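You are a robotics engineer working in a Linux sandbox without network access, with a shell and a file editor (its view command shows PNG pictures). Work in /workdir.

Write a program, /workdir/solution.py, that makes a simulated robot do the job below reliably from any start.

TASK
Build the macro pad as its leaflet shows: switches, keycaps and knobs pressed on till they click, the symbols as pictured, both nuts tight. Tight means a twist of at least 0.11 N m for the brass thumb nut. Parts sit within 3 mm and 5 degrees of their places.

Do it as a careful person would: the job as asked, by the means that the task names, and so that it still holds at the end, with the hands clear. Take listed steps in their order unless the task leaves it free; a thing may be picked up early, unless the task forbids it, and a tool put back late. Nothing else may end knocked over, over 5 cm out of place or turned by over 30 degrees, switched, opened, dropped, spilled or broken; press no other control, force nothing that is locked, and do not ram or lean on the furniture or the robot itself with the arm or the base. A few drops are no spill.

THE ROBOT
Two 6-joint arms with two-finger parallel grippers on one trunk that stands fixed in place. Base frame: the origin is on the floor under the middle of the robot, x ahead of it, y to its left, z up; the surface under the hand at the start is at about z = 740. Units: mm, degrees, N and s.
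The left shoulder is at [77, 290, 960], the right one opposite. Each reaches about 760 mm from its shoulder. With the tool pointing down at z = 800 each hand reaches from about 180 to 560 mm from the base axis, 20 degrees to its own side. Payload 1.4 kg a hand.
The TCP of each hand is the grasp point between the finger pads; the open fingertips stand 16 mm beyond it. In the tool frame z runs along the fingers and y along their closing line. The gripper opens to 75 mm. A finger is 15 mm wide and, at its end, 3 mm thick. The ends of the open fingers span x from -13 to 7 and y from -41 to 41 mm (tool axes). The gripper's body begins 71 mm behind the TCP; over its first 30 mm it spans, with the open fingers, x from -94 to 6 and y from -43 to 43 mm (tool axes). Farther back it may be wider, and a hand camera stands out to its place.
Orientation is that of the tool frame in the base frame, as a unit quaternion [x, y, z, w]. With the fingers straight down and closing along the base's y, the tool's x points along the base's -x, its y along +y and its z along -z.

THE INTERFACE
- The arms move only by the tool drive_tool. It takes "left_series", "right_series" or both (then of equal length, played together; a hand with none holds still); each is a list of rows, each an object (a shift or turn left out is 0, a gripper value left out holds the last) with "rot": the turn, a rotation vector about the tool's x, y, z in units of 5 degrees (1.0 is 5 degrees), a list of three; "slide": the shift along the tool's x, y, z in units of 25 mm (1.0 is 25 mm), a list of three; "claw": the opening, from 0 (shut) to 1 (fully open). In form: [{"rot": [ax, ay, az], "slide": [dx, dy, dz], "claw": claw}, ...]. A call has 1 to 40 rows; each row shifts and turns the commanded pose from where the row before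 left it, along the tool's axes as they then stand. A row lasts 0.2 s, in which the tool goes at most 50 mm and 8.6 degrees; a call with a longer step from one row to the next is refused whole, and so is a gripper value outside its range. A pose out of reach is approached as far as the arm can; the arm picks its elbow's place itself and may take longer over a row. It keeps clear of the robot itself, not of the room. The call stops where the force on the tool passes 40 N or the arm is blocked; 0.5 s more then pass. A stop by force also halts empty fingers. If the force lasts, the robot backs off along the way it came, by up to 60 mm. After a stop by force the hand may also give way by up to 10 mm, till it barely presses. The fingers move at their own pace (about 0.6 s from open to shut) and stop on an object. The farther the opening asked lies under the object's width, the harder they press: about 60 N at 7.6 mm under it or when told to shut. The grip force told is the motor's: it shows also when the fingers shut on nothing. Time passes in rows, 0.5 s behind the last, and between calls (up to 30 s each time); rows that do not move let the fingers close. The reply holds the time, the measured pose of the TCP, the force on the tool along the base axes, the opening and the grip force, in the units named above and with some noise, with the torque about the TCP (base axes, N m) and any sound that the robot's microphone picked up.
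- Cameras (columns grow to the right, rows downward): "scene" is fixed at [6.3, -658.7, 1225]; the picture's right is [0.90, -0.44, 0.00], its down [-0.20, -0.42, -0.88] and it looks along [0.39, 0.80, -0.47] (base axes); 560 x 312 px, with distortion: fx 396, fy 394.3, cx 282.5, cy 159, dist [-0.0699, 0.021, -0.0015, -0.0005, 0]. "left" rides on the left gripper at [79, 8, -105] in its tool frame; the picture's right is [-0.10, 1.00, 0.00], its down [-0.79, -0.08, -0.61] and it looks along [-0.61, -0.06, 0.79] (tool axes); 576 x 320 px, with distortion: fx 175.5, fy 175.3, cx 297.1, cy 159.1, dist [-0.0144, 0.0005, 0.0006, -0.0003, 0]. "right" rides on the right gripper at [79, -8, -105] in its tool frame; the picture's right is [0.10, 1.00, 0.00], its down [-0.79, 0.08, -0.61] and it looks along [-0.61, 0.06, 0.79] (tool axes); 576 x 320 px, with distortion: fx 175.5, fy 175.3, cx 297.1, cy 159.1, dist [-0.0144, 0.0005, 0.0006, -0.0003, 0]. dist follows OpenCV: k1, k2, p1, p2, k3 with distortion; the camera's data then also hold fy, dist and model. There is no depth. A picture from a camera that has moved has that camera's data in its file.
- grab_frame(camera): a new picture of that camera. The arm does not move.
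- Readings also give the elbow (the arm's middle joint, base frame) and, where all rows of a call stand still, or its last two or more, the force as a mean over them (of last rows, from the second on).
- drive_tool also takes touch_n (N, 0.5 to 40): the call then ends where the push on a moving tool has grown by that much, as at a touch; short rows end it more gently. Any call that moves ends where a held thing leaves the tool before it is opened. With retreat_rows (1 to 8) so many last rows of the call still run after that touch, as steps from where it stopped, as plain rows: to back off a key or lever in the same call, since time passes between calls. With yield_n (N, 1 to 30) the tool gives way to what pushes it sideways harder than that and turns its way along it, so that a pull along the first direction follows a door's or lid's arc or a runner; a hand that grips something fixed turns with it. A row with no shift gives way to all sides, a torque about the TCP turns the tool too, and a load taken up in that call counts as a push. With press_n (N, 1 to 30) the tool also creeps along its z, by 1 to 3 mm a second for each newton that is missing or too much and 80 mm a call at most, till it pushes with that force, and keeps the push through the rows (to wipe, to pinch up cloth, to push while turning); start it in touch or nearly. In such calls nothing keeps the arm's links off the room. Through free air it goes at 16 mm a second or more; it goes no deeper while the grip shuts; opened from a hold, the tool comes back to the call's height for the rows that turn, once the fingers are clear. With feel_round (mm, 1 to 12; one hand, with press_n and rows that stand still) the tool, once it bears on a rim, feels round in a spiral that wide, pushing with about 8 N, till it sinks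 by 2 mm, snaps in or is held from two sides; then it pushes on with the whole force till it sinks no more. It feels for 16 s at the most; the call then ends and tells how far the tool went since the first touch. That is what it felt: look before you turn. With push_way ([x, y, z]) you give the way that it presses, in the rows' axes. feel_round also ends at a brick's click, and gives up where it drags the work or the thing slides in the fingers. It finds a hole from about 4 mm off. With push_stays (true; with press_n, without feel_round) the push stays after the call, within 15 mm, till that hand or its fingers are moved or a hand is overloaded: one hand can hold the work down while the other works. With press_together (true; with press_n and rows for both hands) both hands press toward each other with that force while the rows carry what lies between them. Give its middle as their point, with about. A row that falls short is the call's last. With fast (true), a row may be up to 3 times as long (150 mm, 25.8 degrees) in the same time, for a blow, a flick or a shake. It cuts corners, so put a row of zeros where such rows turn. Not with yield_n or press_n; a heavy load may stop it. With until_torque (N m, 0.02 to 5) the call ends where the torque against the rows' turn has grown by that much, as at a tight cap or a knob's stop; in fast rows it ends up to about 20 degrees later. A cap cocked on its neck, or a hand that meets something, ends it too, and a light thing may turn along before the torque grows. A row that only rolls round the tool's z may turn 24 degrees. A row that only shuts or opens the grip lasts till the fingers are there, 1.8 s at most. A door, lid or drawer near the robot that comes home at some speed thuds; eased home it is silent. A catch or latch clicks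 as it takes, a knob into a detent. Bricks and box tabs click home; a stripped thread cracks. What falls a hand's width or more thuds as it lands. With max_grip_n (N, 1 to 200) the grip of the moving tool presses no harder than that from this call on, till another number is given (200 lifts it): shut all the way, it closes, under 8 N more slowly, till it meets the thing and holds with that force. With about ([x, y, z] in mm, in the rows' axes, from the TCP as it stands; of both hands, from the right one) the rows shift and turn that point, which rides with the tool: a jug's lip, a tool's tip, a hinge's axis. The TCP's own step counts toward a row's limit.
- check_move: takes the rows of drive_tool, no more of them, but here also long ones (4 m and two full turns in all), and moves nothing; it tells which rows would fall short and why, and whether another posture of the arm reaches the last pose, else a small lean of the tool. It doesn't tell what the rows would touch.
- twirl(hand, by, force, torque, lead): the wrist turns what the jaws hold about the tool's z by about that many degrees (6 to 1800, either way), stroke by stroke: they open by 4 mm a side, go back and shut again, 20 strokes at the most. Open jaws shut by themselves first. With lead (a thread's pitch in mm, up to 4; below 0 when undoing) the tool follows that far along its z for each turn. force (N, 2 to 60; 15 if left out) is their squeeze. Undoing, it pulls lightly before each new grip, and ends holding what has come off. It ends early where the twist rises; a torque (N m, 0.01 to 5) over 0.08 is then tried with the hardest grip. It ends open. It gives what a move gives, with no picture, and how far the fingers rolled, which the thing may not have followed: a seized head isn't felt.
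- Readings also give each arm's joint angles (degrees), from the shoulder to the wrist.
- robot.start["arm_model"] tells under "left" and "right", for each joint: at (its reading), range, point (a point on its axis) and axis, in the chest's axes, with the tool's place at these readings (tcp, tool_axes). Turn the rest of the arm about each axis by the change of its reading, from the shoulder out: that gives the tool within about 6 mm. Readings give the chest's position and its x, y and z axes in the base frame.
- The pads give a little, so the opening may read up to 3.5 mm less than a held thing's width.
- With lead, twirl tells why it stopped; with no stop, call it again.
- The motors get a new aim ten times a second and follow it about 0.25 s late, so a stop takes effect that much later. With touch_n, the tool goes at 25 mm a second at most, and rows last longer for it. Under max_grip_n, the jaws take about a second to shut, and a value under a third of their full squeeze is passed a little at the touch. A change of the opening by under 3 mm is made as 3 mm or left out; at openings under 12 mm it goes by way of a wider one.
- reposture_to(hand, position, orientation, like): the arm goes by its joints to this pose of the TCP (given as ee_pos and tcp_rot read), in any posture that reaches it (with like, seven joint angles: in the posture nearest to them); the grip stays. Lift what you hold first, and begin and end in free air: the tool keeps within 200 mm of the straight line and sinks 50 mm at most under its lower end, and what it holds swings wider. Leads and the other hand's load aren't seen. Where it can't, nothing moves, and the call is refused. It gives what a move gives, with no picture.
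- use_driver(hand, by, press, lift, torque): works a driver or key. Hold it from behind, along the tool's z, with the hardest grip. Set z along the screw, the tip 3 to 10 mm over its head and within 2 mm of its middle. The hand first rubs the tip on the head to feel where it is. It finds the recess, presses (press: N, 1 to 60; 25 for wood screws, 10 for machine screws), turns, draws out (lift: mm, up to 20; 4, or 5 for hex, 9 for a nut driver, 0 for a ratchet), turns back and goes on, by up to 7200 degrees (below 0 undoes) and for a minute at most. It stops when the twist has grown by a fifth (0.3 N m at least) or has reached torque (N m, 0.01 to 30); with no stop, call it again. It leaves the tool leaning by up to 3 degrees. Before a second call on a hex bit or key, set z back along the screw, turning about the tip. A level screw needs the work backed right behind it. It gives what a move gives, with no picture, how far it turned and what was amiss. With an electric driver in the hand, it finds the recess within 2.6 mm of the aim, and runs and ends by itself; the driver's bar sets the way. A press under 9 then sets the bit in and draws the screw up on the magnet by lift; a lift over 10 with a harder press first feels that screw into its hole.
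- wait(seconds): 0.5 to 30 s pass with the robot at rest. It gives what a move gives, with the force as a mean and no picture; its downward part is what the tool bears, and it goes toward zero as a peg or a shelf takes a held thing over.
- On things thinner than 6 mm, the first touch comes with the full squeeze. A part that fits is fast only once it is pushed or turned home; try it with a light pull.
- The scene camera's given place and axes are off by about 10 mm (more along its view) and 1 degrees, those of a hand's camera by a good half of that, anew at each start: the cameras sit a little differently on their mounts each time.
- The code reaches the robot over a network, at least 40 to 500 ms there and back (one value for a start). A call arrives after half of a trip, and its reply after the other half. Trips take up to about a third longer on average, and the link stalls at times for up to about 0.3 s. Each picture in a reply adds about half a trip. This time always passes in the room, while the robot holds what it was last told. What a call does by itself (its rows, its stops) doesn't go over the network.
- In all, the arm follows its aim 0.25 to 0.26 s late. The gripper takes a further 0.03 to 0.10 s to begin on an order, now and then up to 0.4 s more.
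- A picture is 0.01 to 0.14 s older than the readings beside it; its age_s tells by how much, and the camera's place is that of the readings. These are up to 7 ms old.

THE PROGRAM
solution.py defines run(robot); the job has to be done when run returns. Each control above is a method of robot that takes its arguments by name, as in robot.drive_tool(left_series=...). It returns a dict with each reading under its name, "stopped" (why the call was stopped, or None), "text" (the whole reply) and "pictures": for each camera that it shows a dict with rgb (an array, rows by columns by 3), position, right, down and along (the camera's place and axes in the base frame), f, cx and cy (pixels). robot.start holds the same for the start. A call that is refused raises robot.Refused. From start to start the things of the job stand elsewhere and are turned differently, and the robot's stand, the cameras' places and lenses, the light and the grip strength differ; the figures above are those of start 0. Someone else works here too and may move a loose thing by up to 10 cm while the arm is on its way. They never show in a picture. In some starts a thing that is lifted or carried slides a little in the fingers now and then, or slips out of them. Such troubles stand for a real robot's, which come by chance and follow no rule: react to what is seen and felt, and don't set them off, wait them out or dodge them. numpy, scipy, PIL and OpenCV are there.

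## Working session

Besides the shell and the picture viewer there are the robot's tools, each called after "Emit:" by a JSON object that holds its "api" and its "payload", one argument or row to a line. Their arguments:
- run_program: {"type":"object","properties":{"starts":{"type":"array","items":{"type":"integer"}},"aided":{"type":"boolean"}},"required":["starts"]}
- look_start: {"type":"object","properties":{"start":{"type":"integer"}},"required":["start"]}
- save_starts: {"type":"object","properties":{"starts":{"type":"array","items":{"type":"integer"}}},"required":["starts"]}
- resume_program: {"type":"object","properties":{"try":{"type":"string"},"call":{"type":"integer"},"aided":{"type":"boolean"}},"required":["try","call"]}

Start 0 reads:
clock: 0.0
left_ee_pos: [304.0, 135.1, 973.4]
left_tcp_rot: [0.002, 1.0, 0.007, -0.004]
left_contact_force: [-0.3, 0.6, 0.5]
left_wrist_torque: [0.04, 0.01, 0.01]
left_opening: 75.0
left_grip_force: 0.1
left_joint angles: [30.0, 13.9, 0.0, 90.6, 76.4, 90.5, 29.8]
left_elbow: [131.9, 258.0, 1215.9]
right_ee_pos: [303.4, -140.6, 1009.3]
right_tcp_rot: [-0.002, 1.0, 0.007, 0.005]
right_contact_force: [-0.6, -0.5, -0.1]
right_wrist_torque: [0.03, 0.01, -0.03]
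right_opening: 75.0
right_grip_force: 0.1
right_joint angles: [28.8, 12.0, 0.0, 84.5, 82.6, 89.6, 28.7]
right_elbow: [125.1, -263.9, 1218.0]
chest position: [0.0, 0.1, 960.0]
chest axes: [[1.0, 0.0, 0.0], [0.0, 1.0, 0.0], [0.0, 0.0, 1.0]]
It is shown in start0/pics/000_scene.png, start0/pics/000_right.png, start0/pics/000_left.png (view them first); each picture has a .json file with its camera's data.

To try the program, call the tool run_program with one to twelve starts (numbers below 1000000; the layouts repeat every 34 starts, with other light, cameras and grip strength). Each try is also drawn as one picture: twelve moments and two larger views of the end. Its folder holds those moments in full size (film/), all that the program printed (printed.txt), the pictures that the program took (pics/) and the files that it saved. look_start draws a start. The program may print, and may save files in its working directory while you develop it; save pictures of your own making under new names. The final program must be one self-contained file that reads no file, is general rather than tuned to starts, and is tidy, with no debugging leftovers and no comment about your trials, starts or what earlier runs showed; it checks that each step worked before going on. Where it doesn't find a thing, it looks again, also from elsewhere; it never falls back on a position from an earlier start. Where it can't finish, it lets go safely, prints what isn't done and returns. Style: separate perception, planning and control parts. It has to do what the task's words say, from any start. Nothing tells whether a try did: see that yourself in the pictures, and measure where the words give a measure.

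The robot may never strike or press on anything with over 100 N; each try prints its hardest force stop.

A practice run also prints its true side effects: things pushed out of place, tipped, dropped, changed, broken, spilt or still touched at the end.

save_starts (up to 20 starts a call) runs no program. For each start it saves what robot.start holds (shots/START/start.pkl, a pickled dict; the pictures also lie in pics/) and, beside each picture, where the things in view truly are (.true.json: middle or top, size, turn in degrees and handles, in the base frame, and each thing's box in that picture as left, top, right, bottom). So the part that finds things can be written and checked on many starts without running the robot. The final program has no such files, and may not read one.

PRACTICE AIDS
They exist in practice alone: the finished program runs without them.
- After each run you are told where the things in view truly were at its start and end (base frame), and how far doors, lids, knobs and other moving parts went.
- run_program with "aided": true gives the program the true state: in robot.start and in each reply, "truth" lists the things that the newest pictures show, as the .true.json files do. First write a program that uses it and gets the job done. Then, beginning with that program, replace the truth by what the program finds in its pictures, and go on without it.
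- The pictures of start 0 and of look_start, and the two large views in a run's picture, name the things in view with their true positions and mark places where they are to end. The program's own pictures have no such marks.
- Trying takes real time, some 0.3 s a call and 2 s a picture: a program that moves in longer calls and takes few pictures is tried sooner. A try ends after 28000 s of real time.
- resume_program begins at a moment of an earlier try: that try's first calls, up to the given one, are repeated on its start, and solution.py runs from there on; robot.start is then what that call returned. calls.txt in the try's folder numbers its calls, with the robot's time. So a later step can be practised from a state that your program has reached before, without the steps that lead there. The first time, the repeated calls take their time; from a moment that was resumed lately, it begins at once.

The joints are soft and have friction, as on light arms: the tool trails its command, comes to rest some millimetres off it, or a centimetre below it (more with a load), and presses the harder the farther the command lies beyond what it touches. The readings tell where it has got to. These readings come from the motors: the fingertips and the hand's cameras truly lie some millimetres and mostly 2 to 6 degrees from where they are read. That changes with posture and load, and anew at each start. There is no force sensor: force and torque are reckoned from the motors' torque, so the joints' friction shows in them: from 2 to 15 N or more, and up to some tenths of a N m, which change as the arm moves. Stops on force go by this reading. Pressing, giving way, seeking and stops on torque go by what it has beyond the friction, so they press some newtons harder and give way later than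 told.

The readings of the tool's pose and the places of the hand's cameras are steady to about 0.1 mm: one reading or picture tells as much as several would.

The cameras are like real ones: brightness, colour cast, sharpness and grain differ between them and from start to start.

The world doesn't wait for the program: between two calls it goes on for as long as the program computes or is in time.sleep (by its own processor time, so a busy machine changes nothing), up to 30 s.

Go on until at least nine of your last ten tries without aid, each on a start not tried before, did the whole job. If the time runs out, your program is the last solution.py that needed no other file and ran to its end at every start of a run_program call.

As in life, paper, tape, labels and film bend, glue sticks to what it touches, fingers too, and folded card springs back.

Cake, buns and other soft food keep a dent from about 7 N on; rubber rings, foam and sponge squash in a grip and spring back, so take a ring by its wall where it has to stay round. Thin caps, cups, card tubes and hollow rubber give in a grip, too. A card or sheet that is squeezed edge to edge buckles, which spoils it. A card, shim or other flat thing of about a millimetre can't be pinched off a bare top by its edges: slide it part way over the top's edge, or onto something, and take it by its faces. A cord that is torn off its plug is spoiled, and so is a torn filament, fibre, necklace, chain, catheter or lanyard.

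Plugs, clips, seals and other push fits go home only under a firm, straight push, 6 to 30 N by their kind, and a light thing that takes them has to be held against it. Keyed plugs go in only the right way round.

```bash
cd /workdir; ls -laR . | head -50; cat start0/pics/*.json; nproc; free -g; python3 -V; python3 -c "import cv2, scipy, numpy; print(cv2.__version__, scipy.__version__, numpy.__version__)"; pip list 2>/dev/null
```

```text
.:
total 16
drwxr-xr-x  4 agent agent 4096 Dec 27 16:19 .
drwxr-xr-x 22 root  root  4096 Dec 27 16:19 ..
drwxr-xr-x  2 agent agent 4096 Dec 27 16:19 pics
drwxr-xr-x  3 agent agent 4096 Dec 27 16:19 start0

./pics:
total 8
drwxr-xr-x 2 agent agent 4096 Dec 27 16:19 .
drwxr-xr-x 4 agent agent 4096 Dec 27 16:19 ..

./start0:
total 12
drwxr-xr-x 3 agent agent 4096 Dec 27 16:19 .
drwxr-xr-x 4 agent agent 4096 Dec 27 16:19 ..
drwxr-xr-x 2 agent agent 4096 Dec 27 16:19 pics

./start0/pics:
total 828
drwxr-xr-x 2 agent agent   4096 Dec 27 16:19 .
drwxr-xr-x 3 agent agent   4096 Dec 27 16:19 ..
-rw-r--r-- 1 agent agent    276 Jan  1  1970 000_left.json
-rw-r--r-- 1 agent agent 297189 Jan  1  1970 000_left.png
-rw-r--r-- 1 agent agent    275 Jan  1  1970 000_right.json
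-rw-r--r-- 1 agent agent 248787 Jan  1  1970 000_right.png
-rw-r--r-- 1 agent agent    273 Jan  1  1970 000_scene.json
-rw-r--r-- 1 agent agent 276420 Jan  1  1970 000_scene.png
{"position": [226.2, 142.3, 1078.4], "right": [0.1015, 0.9947, 0.0122], "down": [0.7923, -0.0882, 0.6038], "along": [0.6017, -0.0517, -0.7971], "f": 175.5, "cx": 297.1, "cy": 159.1, "fy": 175.3, "dist": [-0.0144, 0.0005, 0.0006, -0.0003, 0], "model": "radial", "age_s": 0.106}{"position": [223.2, -150.0, 1113.1], "right": [-0.1001, 0.9949, 0.0115], "down": [0.7808, 0.0713, 0.6207], "along": [0.6167, 0.0711, -0.784], "f": 175.5, "cx": 297.1, "cy": 159.1, "fy": 175.3, "dist": [-0.0144, 0.0005, 0.0006, -0.0003, 0], "model": "radial", "age_s": 0.106}{"position": [6.3, -658.7, 1225.0], "right": [0.8991, -0.4377, 0.0], "down": [-0.204, -0.4191, -0.8847], "along": [0.3872, 0.7955, -0.4661], "f": 396.0, "cx": 282.5, "cy": 159.0, "fy": 394.3, "dist": [-0.0699, 0.021, -0.0015, -0.0005, 0], "model": "radial", "age_s": 0.114}2
               total        used        free      shared  buff/cache   available
Mem:               3           0           3           0           0           3
Swap:              0           0           0
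Python 3.13.15
4.12.0 1.16.1 2.3.5
```

View /workdir/start0/pics/000_scene.png

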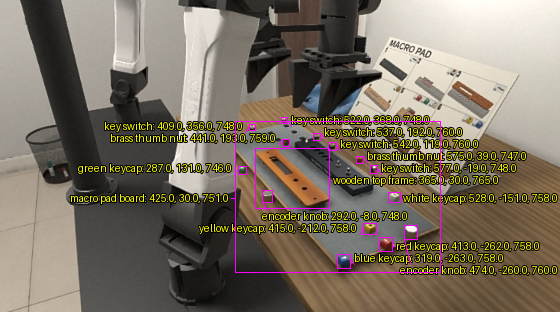

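View /workdir/start0/pics/000_right.png

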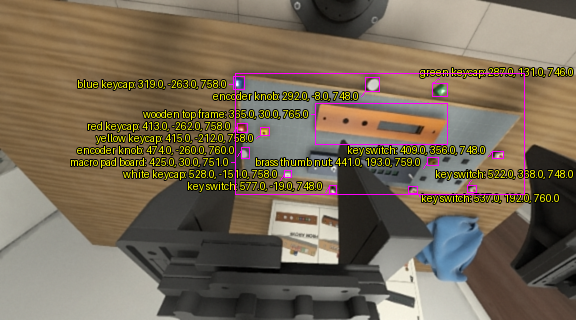

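View /workdir/start0/pics/000_left.png

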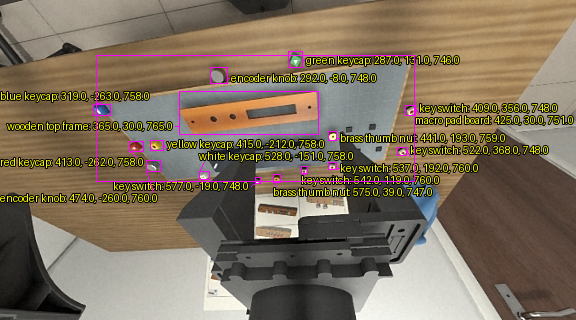

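Emit:
{"api": "save_starts", "payload": {
  "starts": [0,1,2,3,4,5,6,7,8,9,10,11,12,13,14,15,16,17,18,19]
}}

```text
shots/0: start.pkl, pics/000_scene.true.json, pics/000_right.true.json, pics/000_left.true.json
shots/1: start.pkl, pics/000_scene.true.json, pics/000_right.true.json, pics/000_left.true.json
shots/2: start.pkl, pics/000_scene.true.json, pics/000_right.true.json, pics/000_left.true.json
shots/3: start.pkl, pics/000_scene.true.json, pics/000_right.true.json, pics/000_left.true.json
shots/4: start.pkl, pics/000_scene.true.json, pics/000_right.true.json, pics/000_left.true.json
shots/5: start.pkl, pics/000_scene.true.json, pics/000_right.true.json, pics/000_left.true.json
shots/6: start.pkl, pics/000_scene.true.json, pics/000_right.true.json, pics/000_left.true.json
shots/7: start.pkl, pics/000_scene.true.json, pics/000_right.true.json, pics/000_left.true.json
shots/8: start.pkl, pics/000_scene.true.json, pics/000_right.true.json, pics/000_left.true.json
shots/9: start.pkl, pics/000_scene.true.json, pics/000_right.true.json, pics/000_left.true.json
shots/10: start.pkl, pics/000_scene.true.json, pics/000_right.true.json, pics/000_left.true.json
shots/11: start.pkl, pics/000_scene.true.json, pics/000_right.true.json, pics/000_left.true.json
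shots/12: start.pkl, pics/000_scene.true.json, pics/000_right.true.json, pics/000_left.true.json
shots/13: start.pkl, pics/000_scene.true.json, pics/000_right.true.json, pics/000_left.true.json
shots/14: start.pkl, pics/000_scene.true.json, pics/000_right.true.json, pics/000_left.true.json
shots/15: start.pkl, pics/000_scene.true.json, pics/000_right.true.json, pics/000_left.true.json
shots/16: start.pkl, pics/000_scene.true.json, pics/000_right.true.json, pics/000_left.true.json
shots/17: start.pkl, pics/000_scene.true.json, pics/000_right.true.json, pics/000_left.true.json
shots/18: start.pkl, pics/000_scene.true.json, pics/000_right.true.json, pics/000_left.true.json
shots/19: start.pkl, pics/000_scene.true.json, pics/000_right.true.json, pics/000_left.true.json
```

Emit:
{"api": "look_start", "payload": {
  "start": 1
}}

```text
clock: 0.0
left_ee_pos: [284.3, 428.3, 972.3]
left_tcp_rot: [-0.003, 1.0, 0.006, -0.003]
left_contact_force: [0.6, 0.5, 0.1]
left_wrist_torque: [0.02, -0.02, 0.02]
left_opening: 74.9
left_grip_force: 0.0
left_joint angles: [-25.1, 5.5, 0.0, 100.6, 73.8, 90.7, -24.9]
left_elbow: [101.1, 319.0, 1223.1]
right_ee_pos: [312.3, -241.3, 974.0]
right_tcp_rot: [-0.001, 1.0, 0.004, 0.002]
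right_contact_force: [-0.5, -0.2, 0.2]
right_wrist_torque: [-0.02, 0.0, -0.04]
right_opening: 74.9
right_grip_force: 0.0
right_joint angles: [11.0, 6.2, 0.0, 99.4, 74.1, 89.6, 10.9]
right_elbow: [107.9, -291.1, 1222.0]
chest position: [-0.0, 0.0, 960.0]
chest axes: [[1.0, 0.0004, 0.0], [-0.0004, 1.0, 0.0], [0.0, 0.0, 1.0]]
pictures: runs/002_start1/pics/000_scene.png, runs/002_start1/pics/000_right.png, runs/002_start1/pics/000_left.png
```

```bash
cd /workdir; ls -R shots/0 runs; cat shots/0/pics/000_scene.true.json; echo; python3 -c "
import pickle
d=pickle.load(open('shots/0/start.pkl','rb'))
for k,v in d.items():
    if k=='pictures':
        for c,p in v.items(): print(c,{a:(b if a!='rgb' else b.shape) for a,b in p.items()})
    else: print(k,':',v)
"
```

```text
runs:
002_start1

runs/002_start1:
pics

runs/002_start1/pics:
000_left.json
000_left.png
000_right.json
000_right.png
000_scene.json
000_scene.png

shots/0:
pics
start.pkl

shots/0/pics:
000_left.json
000_left.png
000_left.true.json
000_right.json
000_right.png
000_right.true.json
000_scene.json
000_scene.png
000_scene.true.json
{"time_s": 0.0, "things": [{"name": "wooden top frame", "centre": [365.0, 30.0, 765.0], "size": [266.0, 56.0, 6.0], "yaw": -90.0, "tilt": 0, "foot_top_z": [762.0, 768.0], "box": [255, 148, 329, 208]}, {"name": "key switch", "centre": [409.0, 356.0, 748.0], "size": [16.0, 16.0, 16.0], "yaw": 29.0, "tilt": 0, "foot_top_z": [740.0, 756.0], "box": [249, 124, 255, 130]}, {"name": "key switch", "centre": [577.0, -19.0, 748.0], "size": [16.0, 16.0, 16.0], "yaw": -131.0, "tilt": 79, "foot_top_z": [739.0, 757.0], "box": [370, 165, 377, 173]}, {"name": "key switch", "centre": [542.0, 119.0, 760.0], "size": [16.0, 16.0, 16.0], "yaw": -9.0, "tilt": 0, "foot_top_z": [752.0, 768.0], "box": [328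, 142, 336, 150]}, {"name": "key switch", "centre": [537.0, 192.0, 760.0], "size": [16.0, 16.0, 16.0], "yaw": -103.0, "tilt": 0, "foot_top_z": [752.0, 768.0], "box": [313, 133, 320, 140]}, {"name": "key switch", "centre": [522.0, 368.0, 748.0], "size": [16.0, 16.0, 16.0], "yaw": 133.0, "tilt": 0, "foot_top_z": [740.0, 756.0], "box": [281, 117, 287, 123]}, {"name": "brass thumb nut", "centre": [575.0, 39.0, 747.0], "size": [18.0, 18.0, 14.0], "yaw": 72.0, "tilt": 0, "foot_top_z": [740.0, 754.0], "box": [356, 156, 363, 163]}, {"name": "brass thumb nut", "centre": [441.0, 193.0, 759.0], "size": [18.0, 18.0, 14.0], "yaw": 86.0, "tilt": 0, "foot_top_z": [752.0, 766.0], "box": [282, 139, 289, 146]}, {"name": "white keycap", "centre": [528.0, -151.0, 758.0], "size": [18.0, 18.0, 12.0], "yaw": 97.0, "tilt": 0, "foot_top_z": [752.0, 764.0], "box": [388, 192, 400, 202]}, {"name": "green keycap", "centre": [287.0, 131.0, 746.0], "size": [18.0, 18.0, 12.0], "yaw": -126.0, "tilt": 0, "foot_top_z": [740.0, 752.0], "box": [238, 166, 246, 174]}, {"name": "red keycap", "centre": [413.0, -262.0, 758.0], "size": [18.0, 18.0, 12.0], "yaw": -76.0, "tilt": 0, "foot_top_z": [752.0, 764.0], "box": [379, 237, 392, 251]}, {"name": "blue keycap", "centre": [319.0, -263.0, 758.0], "size": [18.0, 18.0, 12.0], "yaw": 172.0, "tilt": 0, "foot_top_z": [752.0, 764.0], "box": [337, 254, 350, 268]}, {"name": "yellow keycap", "centre": [415.0, -212.0, 758.0], "size": [18.0, 18.0, 12.0], "yaw": 95.0, "tilt": 0, "foot_top_z": [752.0, 764.0], "box": [363, 223, 376, 234]}, {"name": "encoder knob", "centre": [292.0, -8.0, 748.0], "size": [22.0, 22.0, 17.0], "yaw": 4.0, "tilt": 0, "foot_top_z": [740.0, 757.0], "box": [262, 190, 272, 202]}, {"name": "encoder knob", "centre": [474.0, -260.0, 760.0], "size": [22.0,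 22.0, 17.0], "yaw": -106.0, "tilt": 0, "foot_top_z": [752.0, 769.0], "box": [404, 225, 417, 239]}, {"name": "macro pad board", "centre": [425.0, 30.0, 751.0], "size": [600.0, 240.0, 22.0], "yaw": -90.0, "tilt": 0, "foot_top_z": [740.0, 762.0], "box": [235, 121, 440, 272]}]}
stopped : None
text : clock: 0.0
left_ee_pos: [304.0, 135.1, 973.4]
left_tcp_rot: [0.002, 1.0, 0.007, -0.004]
left_contact_force: [-0.3, 0.6, 0.5]
left_wrist_torque: [0.04, 0.01, 0.01]
left_opening: 75.0
left_grip_force: 0.1
left_joint angles: [30.0, 13.9, 0.0, 90.6, 76.4, 90.5, 29.8]
left_elbow: [131.9, 258.0, 1215.9]
right_ee_pos: [303.4, -140.6, 1009.3]
right_tcp_rot: [-0.002, 1.0, 0.007, 0.005]
right_contact_force: [-0.6, -0.5, -0.1]
right_wrist_torque: [0.03, 0.01, -0.03]
right_opening: 75.0
right_grip_force: 0.1
right_joint angles: [28.8, 12.0, 0.0, 84.5, 82.6, 89.6, 28.7]
right_elbow: [125.1, -263.9, 1218.0]
chest position: [0.0, 0.1, 960.0]
chest axes: [[1.0, 0.0, 0.0], [0.0, 1.0, 0.0], [0.0, 0.0, 1.0]]
clock : 0.0
left_ee_pos : [304.0, 135.1, 973.4]
left_tcp_rot : [0.002, 1.0, 0.007, -0.004]
left_contact_force : [-0.3, 0.6, 0.5]
left_wrist_torque : [0.04, 0.01, 0.01]
left_opening : 75.0
left_grip_force : 0.1
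left_joint angles : [30.0, 13.9, 0.0, 90.6, 76.4, 90.5, 29.8]
left_elbow : [131.9, 258.0, 1215.9]
right_ee_pos : [303.4, -140.6, 1009.3]
right_tcp_rot : [-0.002, 1.0, 0.007, 0.005]
right_contact_force : [-0.6, -0.5, -0.1]
right_wrist_torque : [0.03, 0.01, -0.03]
right_opening : 75.0
right_grip_force : 0.1
right_joint angles : [28.8, 12.0, 0.0, 84.5, 82.6, 89.6, 28.7]
right_elbow : [125.1, -263.9, 1218.0]
chest position : [0.0, 0.1, 960.0]
chest axes : [[1.0, 0.0, 0.0], [0.0, 1.0, 0.0], [0.0, 0.0, 1.0]]
scene {'position': array([   6.3, -658.7, 1225. ]), 'right': array([ 0.8991, -0.4377,  0.    ]), 'down': array([-0.204 , -0.4191, -0.8847]), 'along': array([ 0.3872,  0.7955, -0.4661]), 'f': 396.0, 'cx': 282.5, 'cy': 159.0, 'fy': 394.3, 'dist': array([-0.0699,  0.021 , -0.0015, -0.0005,  0.    ]), 'model': 'radial', 'age_s': 0.114, 'rgb': (312, 560, 3)}
right {'position': array([ 223.2, -150. , 1113.1]), 'right': array([-0.1001,  0.9949,  0.0115]), 'down': array([0.7808, 0.0713, 0.6207]), 'along': array([ 0.6167,  0.0711, -0.784 ]), 'f': 175.5, 'cx': 297.1, 'cy': 159.1, 'fy': 175.3, 'dist': array([-0.0144,  0.0005,  0.0006, -0.0003,  0.    ]), 'model': 'radial', 'age_s': 0.106, 'rgb': (320, 576, 3)}
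left {'position': array([ 226.2,  142.3, 1078.4]), 'right': array([0.1015, 0.9947, 0.0122]), 'down': array([ 0.7923, -0.0882,  0.6038]), 'along': array([ 0.6017, -0.0517, -0.7971]), 'f': 175.5, 'cx': 297.1, 'cy': 159.1, 'fy': 175.3, 'dist': array([-0.0144,  0.0005,  0.0006, -0.0003,  0.    ]), 'model': 'radial', 'age_s': 0.106, 'rgb': (320, 576, 3)}
arm_model : {'left': {'at': [30.04, 13.88, 0.0, 90.55, 76.45, 90.47, 29.82], 'range': [[-148.0, 173.0], [-88.0, 118.0], [0.0, 0.0], [2.0, 175.0], [-88.0, 88.0], [2.0, 178.0], [-118.0, 118.0]], 'point': [[60.0, 300.0, -40.9], [77.3, 290.0, 0.0], [77.3, 290.0, 0.0], [132.1, 258.3, 256.3], [350.5, 132.0, 253.3], [383.7, 112.8, 178.7], [349.2, 133.1, 144.1]], 'axis': [[0.0, 0.0, -1.0], [0.5007, 0.8656, 0.0], [0.0, 0.0, 0.0], [0.5007, 0.8656, 0.0], [0.5007, 0.8656, 0.0], [0.8655, -0.5006, -0.0154], [0.0092, -0.0149, 0.9998]], 'slides': [False, False, False, False, False, False, False], 'tcp': [304.0, 135.2, 13.5], 'tool_axes': [[-1.0, 0.0039, 0.0092], [0.0041, 0.9999, 0.0148], [-0.0092, 0.0149, -0.9998]]}, 'right': {'at': [28.81, 11.96, 0.0, 84.53, 82.63, 89.57, 28.66], 'range': [[-148.0, 173.0], [-88.0, 118.0], [0.0, 0.0], [2.0, 175.0], [-88.0, 88.0], [2.0, 178.0], [-118.0, 118.0]], 'point': [[60.0, -300.0, -40.9], [77.5, -290.3, 0.0], [77.5, -290.3, 0.0], [125.5, -264.0, 258.3], [344.7, -143.4, 290.2], [380.3, -123.8, 216.8], [346.0, -142.3, 180.9]], 'axis': [[0.0, 0.0, 1.0], [-0.482, 0.8762, 0.0], [0.0, 0.0, 0.0], [-0.482, 0.8762, 0.0], [-0.482, 0.8762, 0.0], [-0.8761, -0.4819, -0.0154], [0.0098, 0.014, -0.9999]], 'slides': [False, False, False, False, False, False, False], 'tcp': [303.3, -140.6, 49.5], 'tool_axes': [[-0.9999, -0.0027, -0.0099], [-0.0028, 0.9999, 0.014], [0.0098, 0.014, -0.9999]]}}
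```

View /workdir/runs/002_start1/pics/000_scene.png

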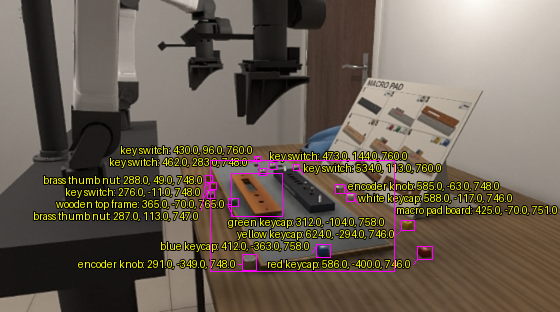

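```bash
cd /workdir; mkdir -p v; cat > up.py <<'E'
import sys,cv2
def up(src,dst,s=3,box=None):
    im=cv2.imread(src)
    if box: im=im[box[1]:box[3],box[0]:box[2]]
    cv2.imwrite(dst,cv2.resize(im,None,fx=s,fy=s,interpolation=cv2.INTER_CUBIC))
if __name__=='__main__':
    a=sys.argv
    up(a[1],a[2],float(a[3]) if len(a)>3 else 3,[int(x) for x in a[4:8]] if len(a)>4 else None)
E
python3 up.py shots/0/pics/000_scene.png v/a.png 4.5 220 20 560 290; python3 up.py shots/0/pics/000_left.png v/b.png 3 ; python3 up.py shots/0/pics/000_right.png v/c.png 3
```

```text
(no output)
```

View /workdir/v/a.png

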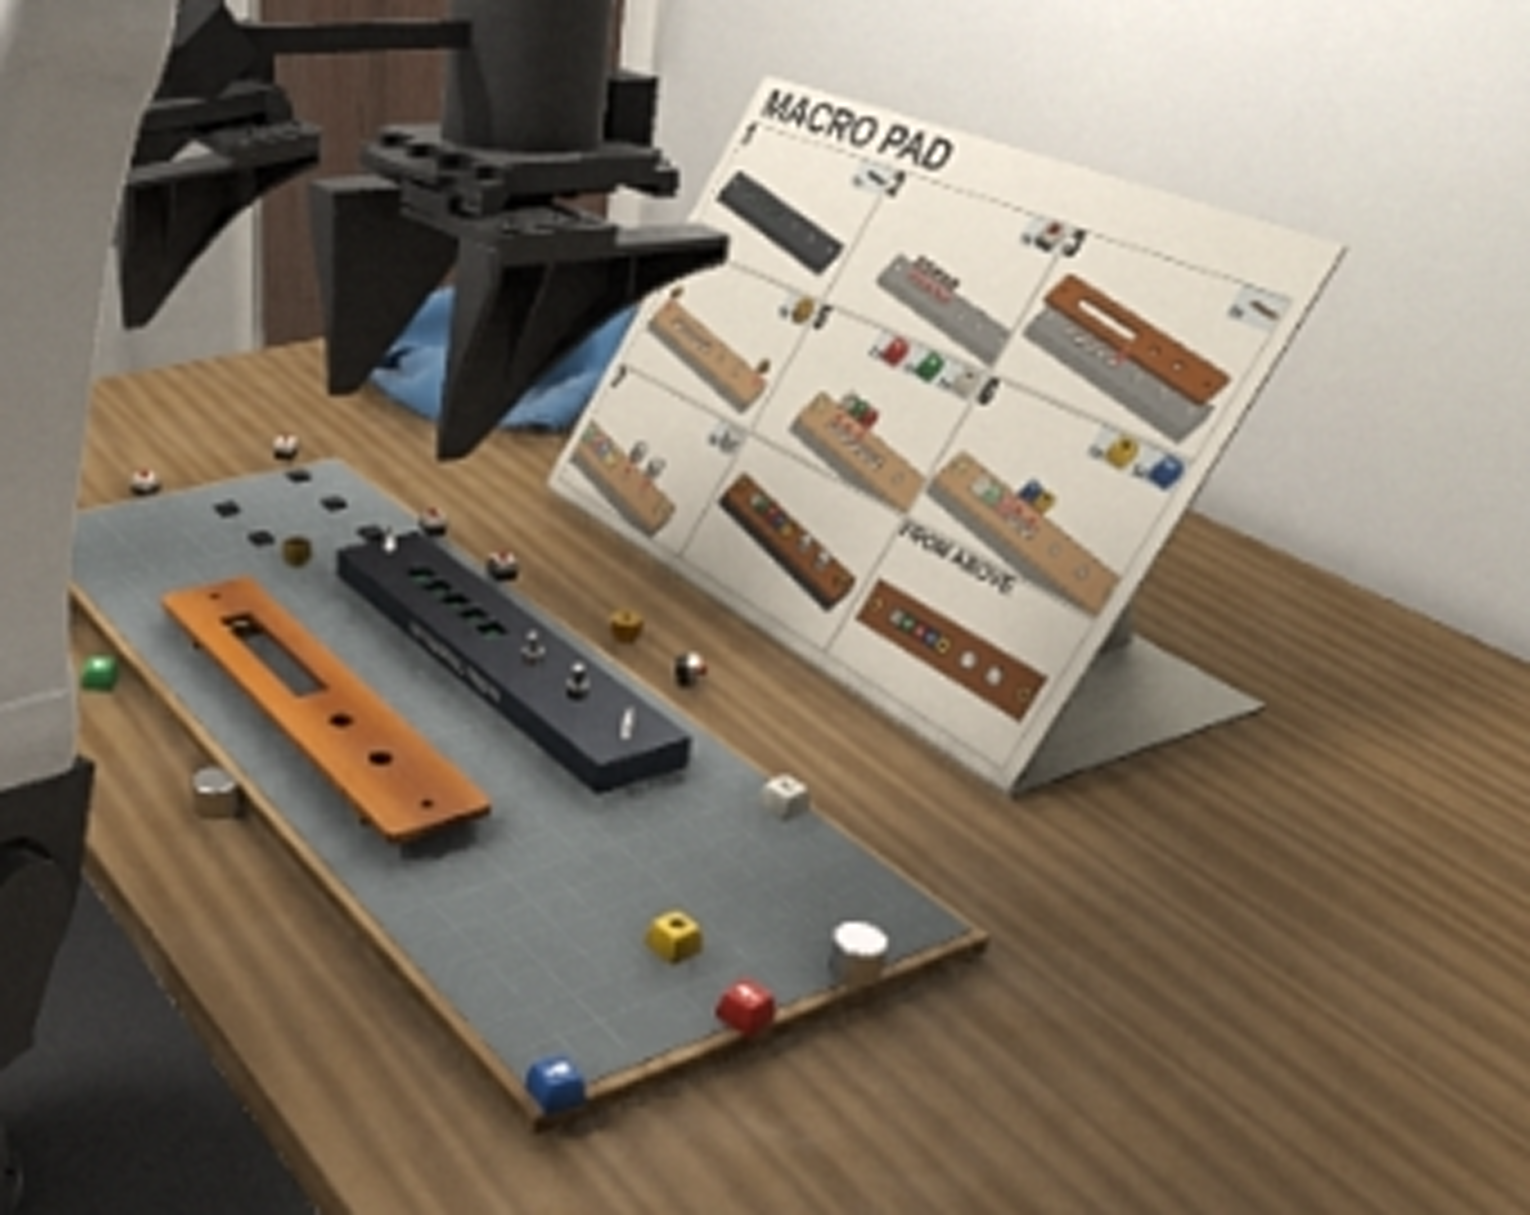

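View /workdir/v/b.png

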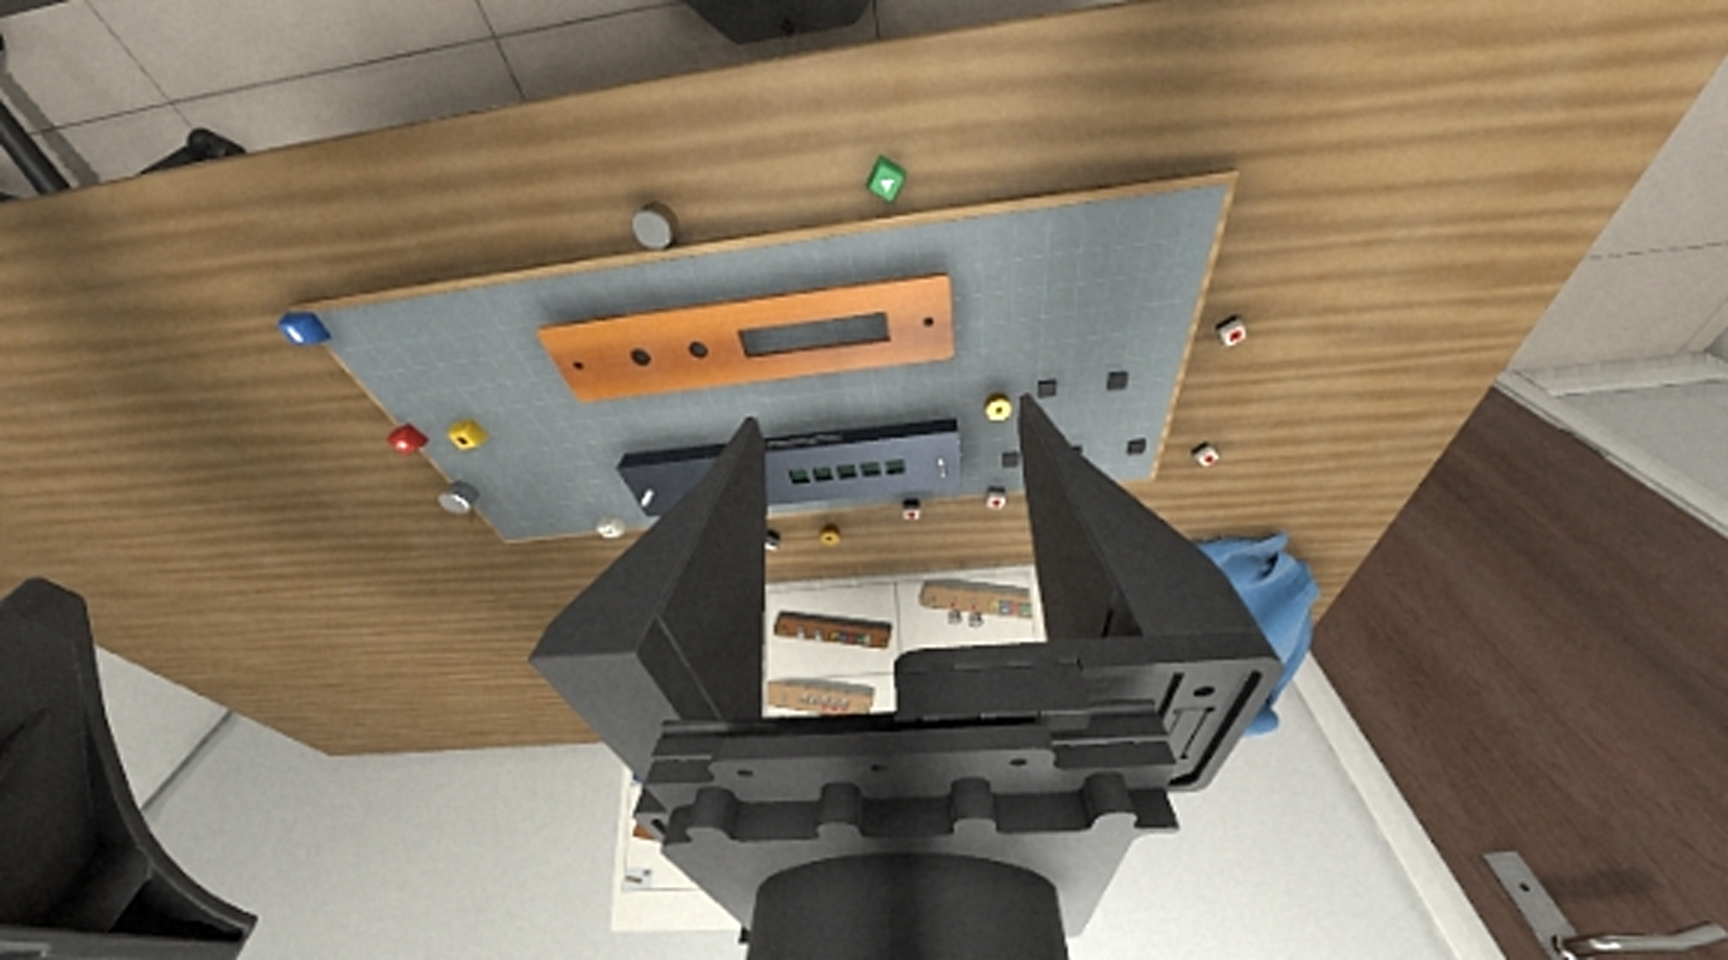

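```bash
cd /workdir; cat > tr.py <<'E'
import json,sys,glob
def truth(s):
    T={}
    out=[]
    for c in ('scene','left','right'):
        for t in json.load(open(f'shots/{s}/pics/000_{c}.true.json'))['things']:
            k=(t['name'],tuple(t['centre']))
            if k not in T: T[k]=t
    return sorted(T.values(),key=lambda t:t['name'])
if __name__=='__main__':
    for s in sys.argv[1:]:
        print('--',s)
        print('; '.join(f"{t['name'].replace('keycap','K').replace('key switch','SW').replace('brass thumb ','').replace('encoder ','').replace('macro pad ','').replace('wooden top ','')} {[int(x) for x in t['centre']]} y{int(t['yaw'])}"+(f" T{t['tilt']}" if t['tilt'] else '') for t in truth(s)))
E
python3 tr.py $(seq 0 19)
```

```text
-- 0
blue K [319, -263, 758] y172; nut [575, 39, 747] y72; nut [441, 193, 759] y86; knob [292, -8, 748] y4; knob [474, -260, 760] y-106; green K [287, 131, 746] y-126; SW [409, 356, 748] y29; SW [577, -19, 748] y-131 T79; SW [542, 119, 760] y-9; SW [537, 192, 760] y-103; SW [522, 368, 748] y133; board [425, 30, 751] y-90; red K [413, -262, 758] y-76; white K [528, -151, 758] y97; frame [365, 30, 765] y-90; yellow K [415, -212, 758] y95
-- 1
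blue K [412, -363, 758] y-8; nut [288, 49, 748] y-86 T90; nut [287, 113, 747] y12; knob [585, -63, 748] y-78; knob [291, -349, 748] y-39; green K [312, -104, 758] y-5; SW [473, 144, 760] y-72; SW [534, 113, 760] y178; SW [430, 96, 760] y94; SW [276, -11, 748] y-95; SW [462, 283, 748] y-139; board [425, -70, 751] y-90; red K [586, -400, 746] y-94; white K [588, -117, 746] y-128; frame [365, -70, 765] y-90; yellow K [624, -294, 746] y17
-- 2
blue K [481, -447, 746] y39; nut [287, -194, 747] y84; nut [586, 70, 747] y-65; knob [295, -281, 751] y-88 T86; knob [447, -350, 760] y-11; green K [427, -308, 758] y-116; SW [554, 155, 748] y178 T79; SW [415, 42, 760] y57; SW [598, -158, 748] y-117; SW [363, 57, 760] y-73; SW [408, 177, 760] y150; board [425, -120, 751] y-90; red K [628, -379, 746] y160; white K [265, -101, 746] y-113; frame [365, -120, 765] y-90; yellow K [282, -420, 746] y-120
-- 3
blue K [589, -264, 758] y142; nut [628, 24, 747] y-111; nut [336, 0, 747] y164; knob [621, -17, 748] y13; knob [356, -192, 760] y-95; green K [306, -96, 746] y-90; SW [367, 190, 760] y-59; SW [319, 165, 748] y88; SW [616, 208, 747] y-78 T105; SW [385, 348, 748] y159; SW [366, 49, 760] y173; board [475, 30, 751] y-90; red K [324, -281, 746] y7; white K [583, -91, 758] y48; frame [415, 30, 765] y-90; yellow K [531, -266, 758] y-42
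-- 4
blue K [682, -280, 746] y172; nut [343, 6, 747] y-116; nut [443, 194, 759] y77; knob [367, -228, 760] y178; knob [565, -358, 748] y-62; green K [458, -219, 758] y-111; SW [332, 190, 748] y-179; SW [587, -96, 760] y103; SW [315, 237, 748] y-43; SW [533, 158, 760] y-12; SW [386, 298, 748] y-44; board [475, -20, 751] y-90; red K [401, -273, 758] y6; white K [331, -144, 746] y-58; frame [415, -20, 765] y-90; yellow K [398, -311, 758] y-40
-- 5
blue K [585, -156, 746] y-26; nut [457, 429, 747] y116; nut [275, 321, 759] y29; knob [520, -68, 748] y-23; knob [293, -268, 748] y122; green K [211, -48, 746] y-105; SW [516, 91, 748] y136; SW [249, 404, 748] y141; SW [236, 159, 748] y167; SW [465, 305, 762] y-121 T30; SW [420, 397, 748] y33; board [375, 80, 751] y-90; red K [626, -166, 746] y-59; white K [220, 17, 746] y14; frame [315, 80, 765] y-90; yellow K [345, -180, 758] y101
-- 6
blue K [250, -347, 746] y-94; nut [466, 303, 747] y150; nut [218, 244, 747] y69; knob [525, -45, 748] y-39; knob [538, -319, 748] y143; green K [506, -162, 752] y134 T33; SW [536, -123, 748] y8; SW [516, 21, 748] y-179; SW [348, 139, 760] y-141; SW [231, 173, 748] y13; SW [443, 350, 748] y10; board [375, -20, 751] y-90; red K [219, -264, 746] y65 T180; white K [540, -203, 746] y-102; frame [315, -20, 765] y-90; yellow K [575, -378, 746] y170
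-- 7
blue K [614, -285, 746] y-152; nut [555, 15, 748] y-90 T90; nut [563, 180, 747] y-178; knob [592, -151, 748] y168; knob [494, -337, 748] y-130; green K [275, -7, 746] y-4; SW [488, 343, 748] y126; SW [581, 228, 748] y118; SW [436, 344, 748] y28; SW [440, 299, 748] y149; SW [357, 324, 747] y12 T105; board [425, -20, 751] y-90; red K [390, -336, 749] y86 T96; white K [563, -219, 749] y-146 T96; frame [365, -20, 765] y-90; yellow K [515, -386, 746] y-44
-- 8
blue K [297, -399, 746] y-67; nut [418, 264, 747] y-155; nut [583, 138, 747] y-56; knob [284, -32, 751] y100 T90; knob [524, -416, 748] y-21; green K [597, -99, 746] y15; SW [313, 168, 760] y35; SW [581, 245, 748] y-59; SW [307, 216, 760] y109; SW [288, 49, 748] y-21; SW [557, 8, 748] y7; board [425, -70, 751] y-90; red K [552, -349, 754] y-115 T48; white K [392, -280, 758] y144; frame [365, -70, 765] y-90; yellow K [474, -323, 758] y-22
-- 9
blue K [437, -317, 758] y165; nut [262, -133, 747] y2; nut [452, 341, 747] y5; knob [283, -158, 751] y-82 T86; knob [565, -348, 748] y-14; green K [573, -35, 746] y-81; SW [284, 183, 748] y160; SW [520, 246, 760] y-153; SW [596, 159, 748] y148 T79; SW [431, 302, 748] y-105; SW [467, 275, 760] y94; board [425, -20, 751] y-90; red K [398, -277, 758] y174; white K [263, -11, 746] y-66; frame [365, -20, 765] y-90; yellow K [537, -274, 758] y149
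-- 10
blue K [321, -331, 746] y-2; nut [313, -77, 747] y-118; nut [392, 361, 747] y23 T180; knob [471, -20, 760] y-23; knob [314, -236, 748] y-105; green K [593, -28, 758] y56; SW [583, 193, 760] y-54; SW [366, 75, 760] y88; SW [440, 191, 760] y-152; SW [364, 278, 760] y161; SW [447, 293, 760] y47; board [475, 30, 751] y-90; red K [428, -296, 746] y-73 T180; white K [333, -154, 746] y114; frame [415, 30, 765] y-90; yellow K [602, -224, 753] y-55 T46
-- 11
blue K [206, -265, 746] y-51; nut [500, 365, 747] y-178; nut [262, 114, 759] y32; knob [533, 17, 748] y-148; knob [465, -233, 760] y-90; green K [259, 14, 758] y-81; SW [239, 329, 748] y-144; SW [521, 286, 748] y-139 T79; SW [524, 325, 748] y-127; SW [215, 293, 747] y137 T105; SW [239, 61, 748] y113; board [375, 30, 751] y-90; red K [569, -225, 746] y34; white K [281, -129, 758] y80; frame [315, 30, 765] y-90; yellow K [525, -275, 746] y-22
-- 12
blue K [265, -229, 758] y165; nut [262, 314, 759] y-62; nut [383, 368, 747] y146; knob [228, 104, 748] y124; knob [329, -226, 760] y59; green K [280, -131, 758] y149; SW [381, 105, 760] y-178; SW [345, 360, 748] y-25; SW [266, 244, 760] y-174; SW [536, 157, 747] y142 T105; SW [558, 97, 748] y-72; board [375, 30, 751] y-90; red K [390, -257, 758] y-139; white K [330, -134, 758] y105; frame [315, 30, 765] y-90; yellow K [264, -185, 758] y66
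-- 13
blue K [485, -243, 758] y-167; nut [579, 79, 747] y54; nut [423, 347, 747] y25; knob [475, -168, 760] y-151; knob [352, -268, 760] y8; green K [298, 2, 754] y-64 T49; SW [388, 362, 748] y78 T79; SW [599, 205, 748] y121; SW [376, 382, 748] y86; SW [548, 357, 748] y-125 T90; SW [483, 290, 760] y-153; board [425, 30, 751] y-90; red K [264, -232, 746] y-111; white K [590, 7, 746] y-19; frame [365, 30, 765] y-90; yellow K [576, -254, 746] y-156
-- 14
blue K [561, -314, 746] y97; nut [269, 144, 747] y-156; nut [587, 37, 747] y84; knob [566, -33, 751] y-48 T90; knob [275, -300, 748] y-58; green K [266, -213, 746] y170; SW [379, 220, 760] y135; SW [402, 132, 760] y-1; SW [560, 81, 748] y82; SW [562, -82, 748] y160; SW [532, 179, 760] y139; board [425, -70, 751] y-90; red K [380, -307, 758] y-73; white K [261, 68, 746] y-147; frame [365, -70, 765] y-90; yellow K [610, -330, 746] y79
-- 15
blue K [624, -170, 746] y-89; nut [349, 439, 747] y-158; nut [356, 397, 747] y-143; knob [236, -94, 748] y-166; knob [389, -162, 760] y-45; green K [535, -32, 746] y80; SW [320, 399, 748] y142; SW [404, 344, 760] y123; SW [530, 238, 748] y-75; SW [491, 66, 760] y129; SW [367, 113, 760] y142; board [375, 80, 751] y-90; red K [270, -171, 758] y-40; white K [546, 113, 746] y25; frame [315, 80, 765] y-90; yellow K [492, -132, 758] y-117
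-- 16
blue K [598, -335, 746] y12; nut [516, 87, 759] y-80; nut [417, 207, 759] y-173; knob [502, -270, 760] y37; knob [442, -389, 748] y107; green K [390, -226, 758] y0; SW [314, 204, 760] y-49; SW [596, 118, 748] y157; SW [505, 304, 748] y-49; SW [323, 155, 760] y11; SW [286, -100, 747] y85 T105; board [425, -70, 751] y-90; red K [572, -272, 746] y107 T180; white K [583, -211, 746] y-84; frame [365, -70, 765] y-90; yellow K [522, -430, 746] y-157
-- 17
blue K [492, -347, 746] y3; nut [507, 267, 747] y-6; nut [381, 291, 747] y-120; knob [531, -105, 748] y-177; knob [490, -264, 760] y141; green K [556, 0, 746] y64; SW [321, 143, 760] y-29; SW [215, -26, 747] y-136 T105; SW [261, 160, 760] y163; SW [223, 87, 748] y-51 T79; SW [294, 313, 747] y-35 T105; board [375, -20, 751] y-90; red K [212, -268, 746] y146; white K [492, -193, 758] y-105; frame [315, -20, 765] y-90; yellow K [441, -278, 758] y85
-- 18
blue K [609, -301, 758] y112; nut [514, 329, 747] y-37; nut [416, 148, 759] y155; knob [380, -85, 748] y-65; knob [384, -333, 748] y83; green K [421, -212, 758] y61; SW [460, 303, 748] y58; SW [527, 158, 760] y-26; SW [438, 236, 760] y-95; SW [380, 224, 748] y81; SW [384, 81, 748] y-32; red K [701, -306, 746] y-43; white K [680, -55, 746] y49; frame [465, -20, 765] y-90; yellow K [537, -349, 746] y-178
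-- 19
blue K [385, -431, 746] y32; nut [509, 89, 759] y-13; nut [499, 252, 747] y90; knob [474, -115, 760] y-135; knob [607, -325, 748] y-92; green K [357, -262, 758] y-101; SW [371, 164, 760] y-12; SW [638, 144, 748] y-14; SW [437, 142, 760] y-121; SW [335, -60, 748] y-25; SW [318, 55, 748] y31; board [475, -70, 751] y-90; red K [441, -365, 758] y139; white K [619, -6, 746] y33; frame [415, -70, 765] y-90; yellow K [630, -411, 746] y173
```

Emit:
{"api": "save_starts", "payload": {
  "starts": [20,21,22,23,24,25,26,27,28,29,30,31,32,33,34,35]
}}

```text
shots/20: start.pkl, pics/000_scene.true.json, pics/000_right.true.json, pics/000_left.true.json
shots/21: start.pkl, pics/000_scene.true.json, pics/000_right.true.json, pics/000_left.true.json
shots/22: start.pkl, pics/000_scene.true.json, pics/000_right.true.json, pics/000_left.true.json
shots/23: start.pkl, pics/000_scene.true.json, pics/000_right.true.json, pics/000_left.true.json
shots/24: start.pkl, pics/000_scene.true.json, pics/000_right.true.json, pics/000_left.true.json
shots/25: start.pkl, pics/000_scene.true.json, pics/000_right.true.json, pics/000_left.true.json
shots/26: start.pkl, pics/000_scene.true.json, pics/000_right.true.json, pics/000_left.true.json
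shots/27: start.pkl, pics/000_scene.true.json, pics/000_right.true.json, pics/000_left.true.json
shots/28: start.pkl, pics/000_scene.true.json, pics/000_right.true.json, pics/000_left.true.json
shots/29: start.pkl, pics/000_scene.true.json, pics/000_right.true.json, pics/000_left.true.json
shots/30: start.pkl, pics/000_scene.true.json, pics/000_right.true.json, pics/000_left.true.json
shots/31: start.pkl, pics/000_scene.true.json, pics/000_right.true.json, pics/000_left.true.json
shots/32: start.pkl, pics/000_scene.true.json, pics/000_right.true.json, pics/000_left.true.json
shots/33: start.pkl, pics/000_scene.true.json, pics/000_right.true.json, pics/000_left.true.json
shots/34: start.pkl, pics/000_scene.true.json, pics/000_right.true.json, pics/000_left.true.json
shots/35: start.pkl, pics/000_scene.true.json, pics/000_right.true.json, pics/000_left.true.json
```

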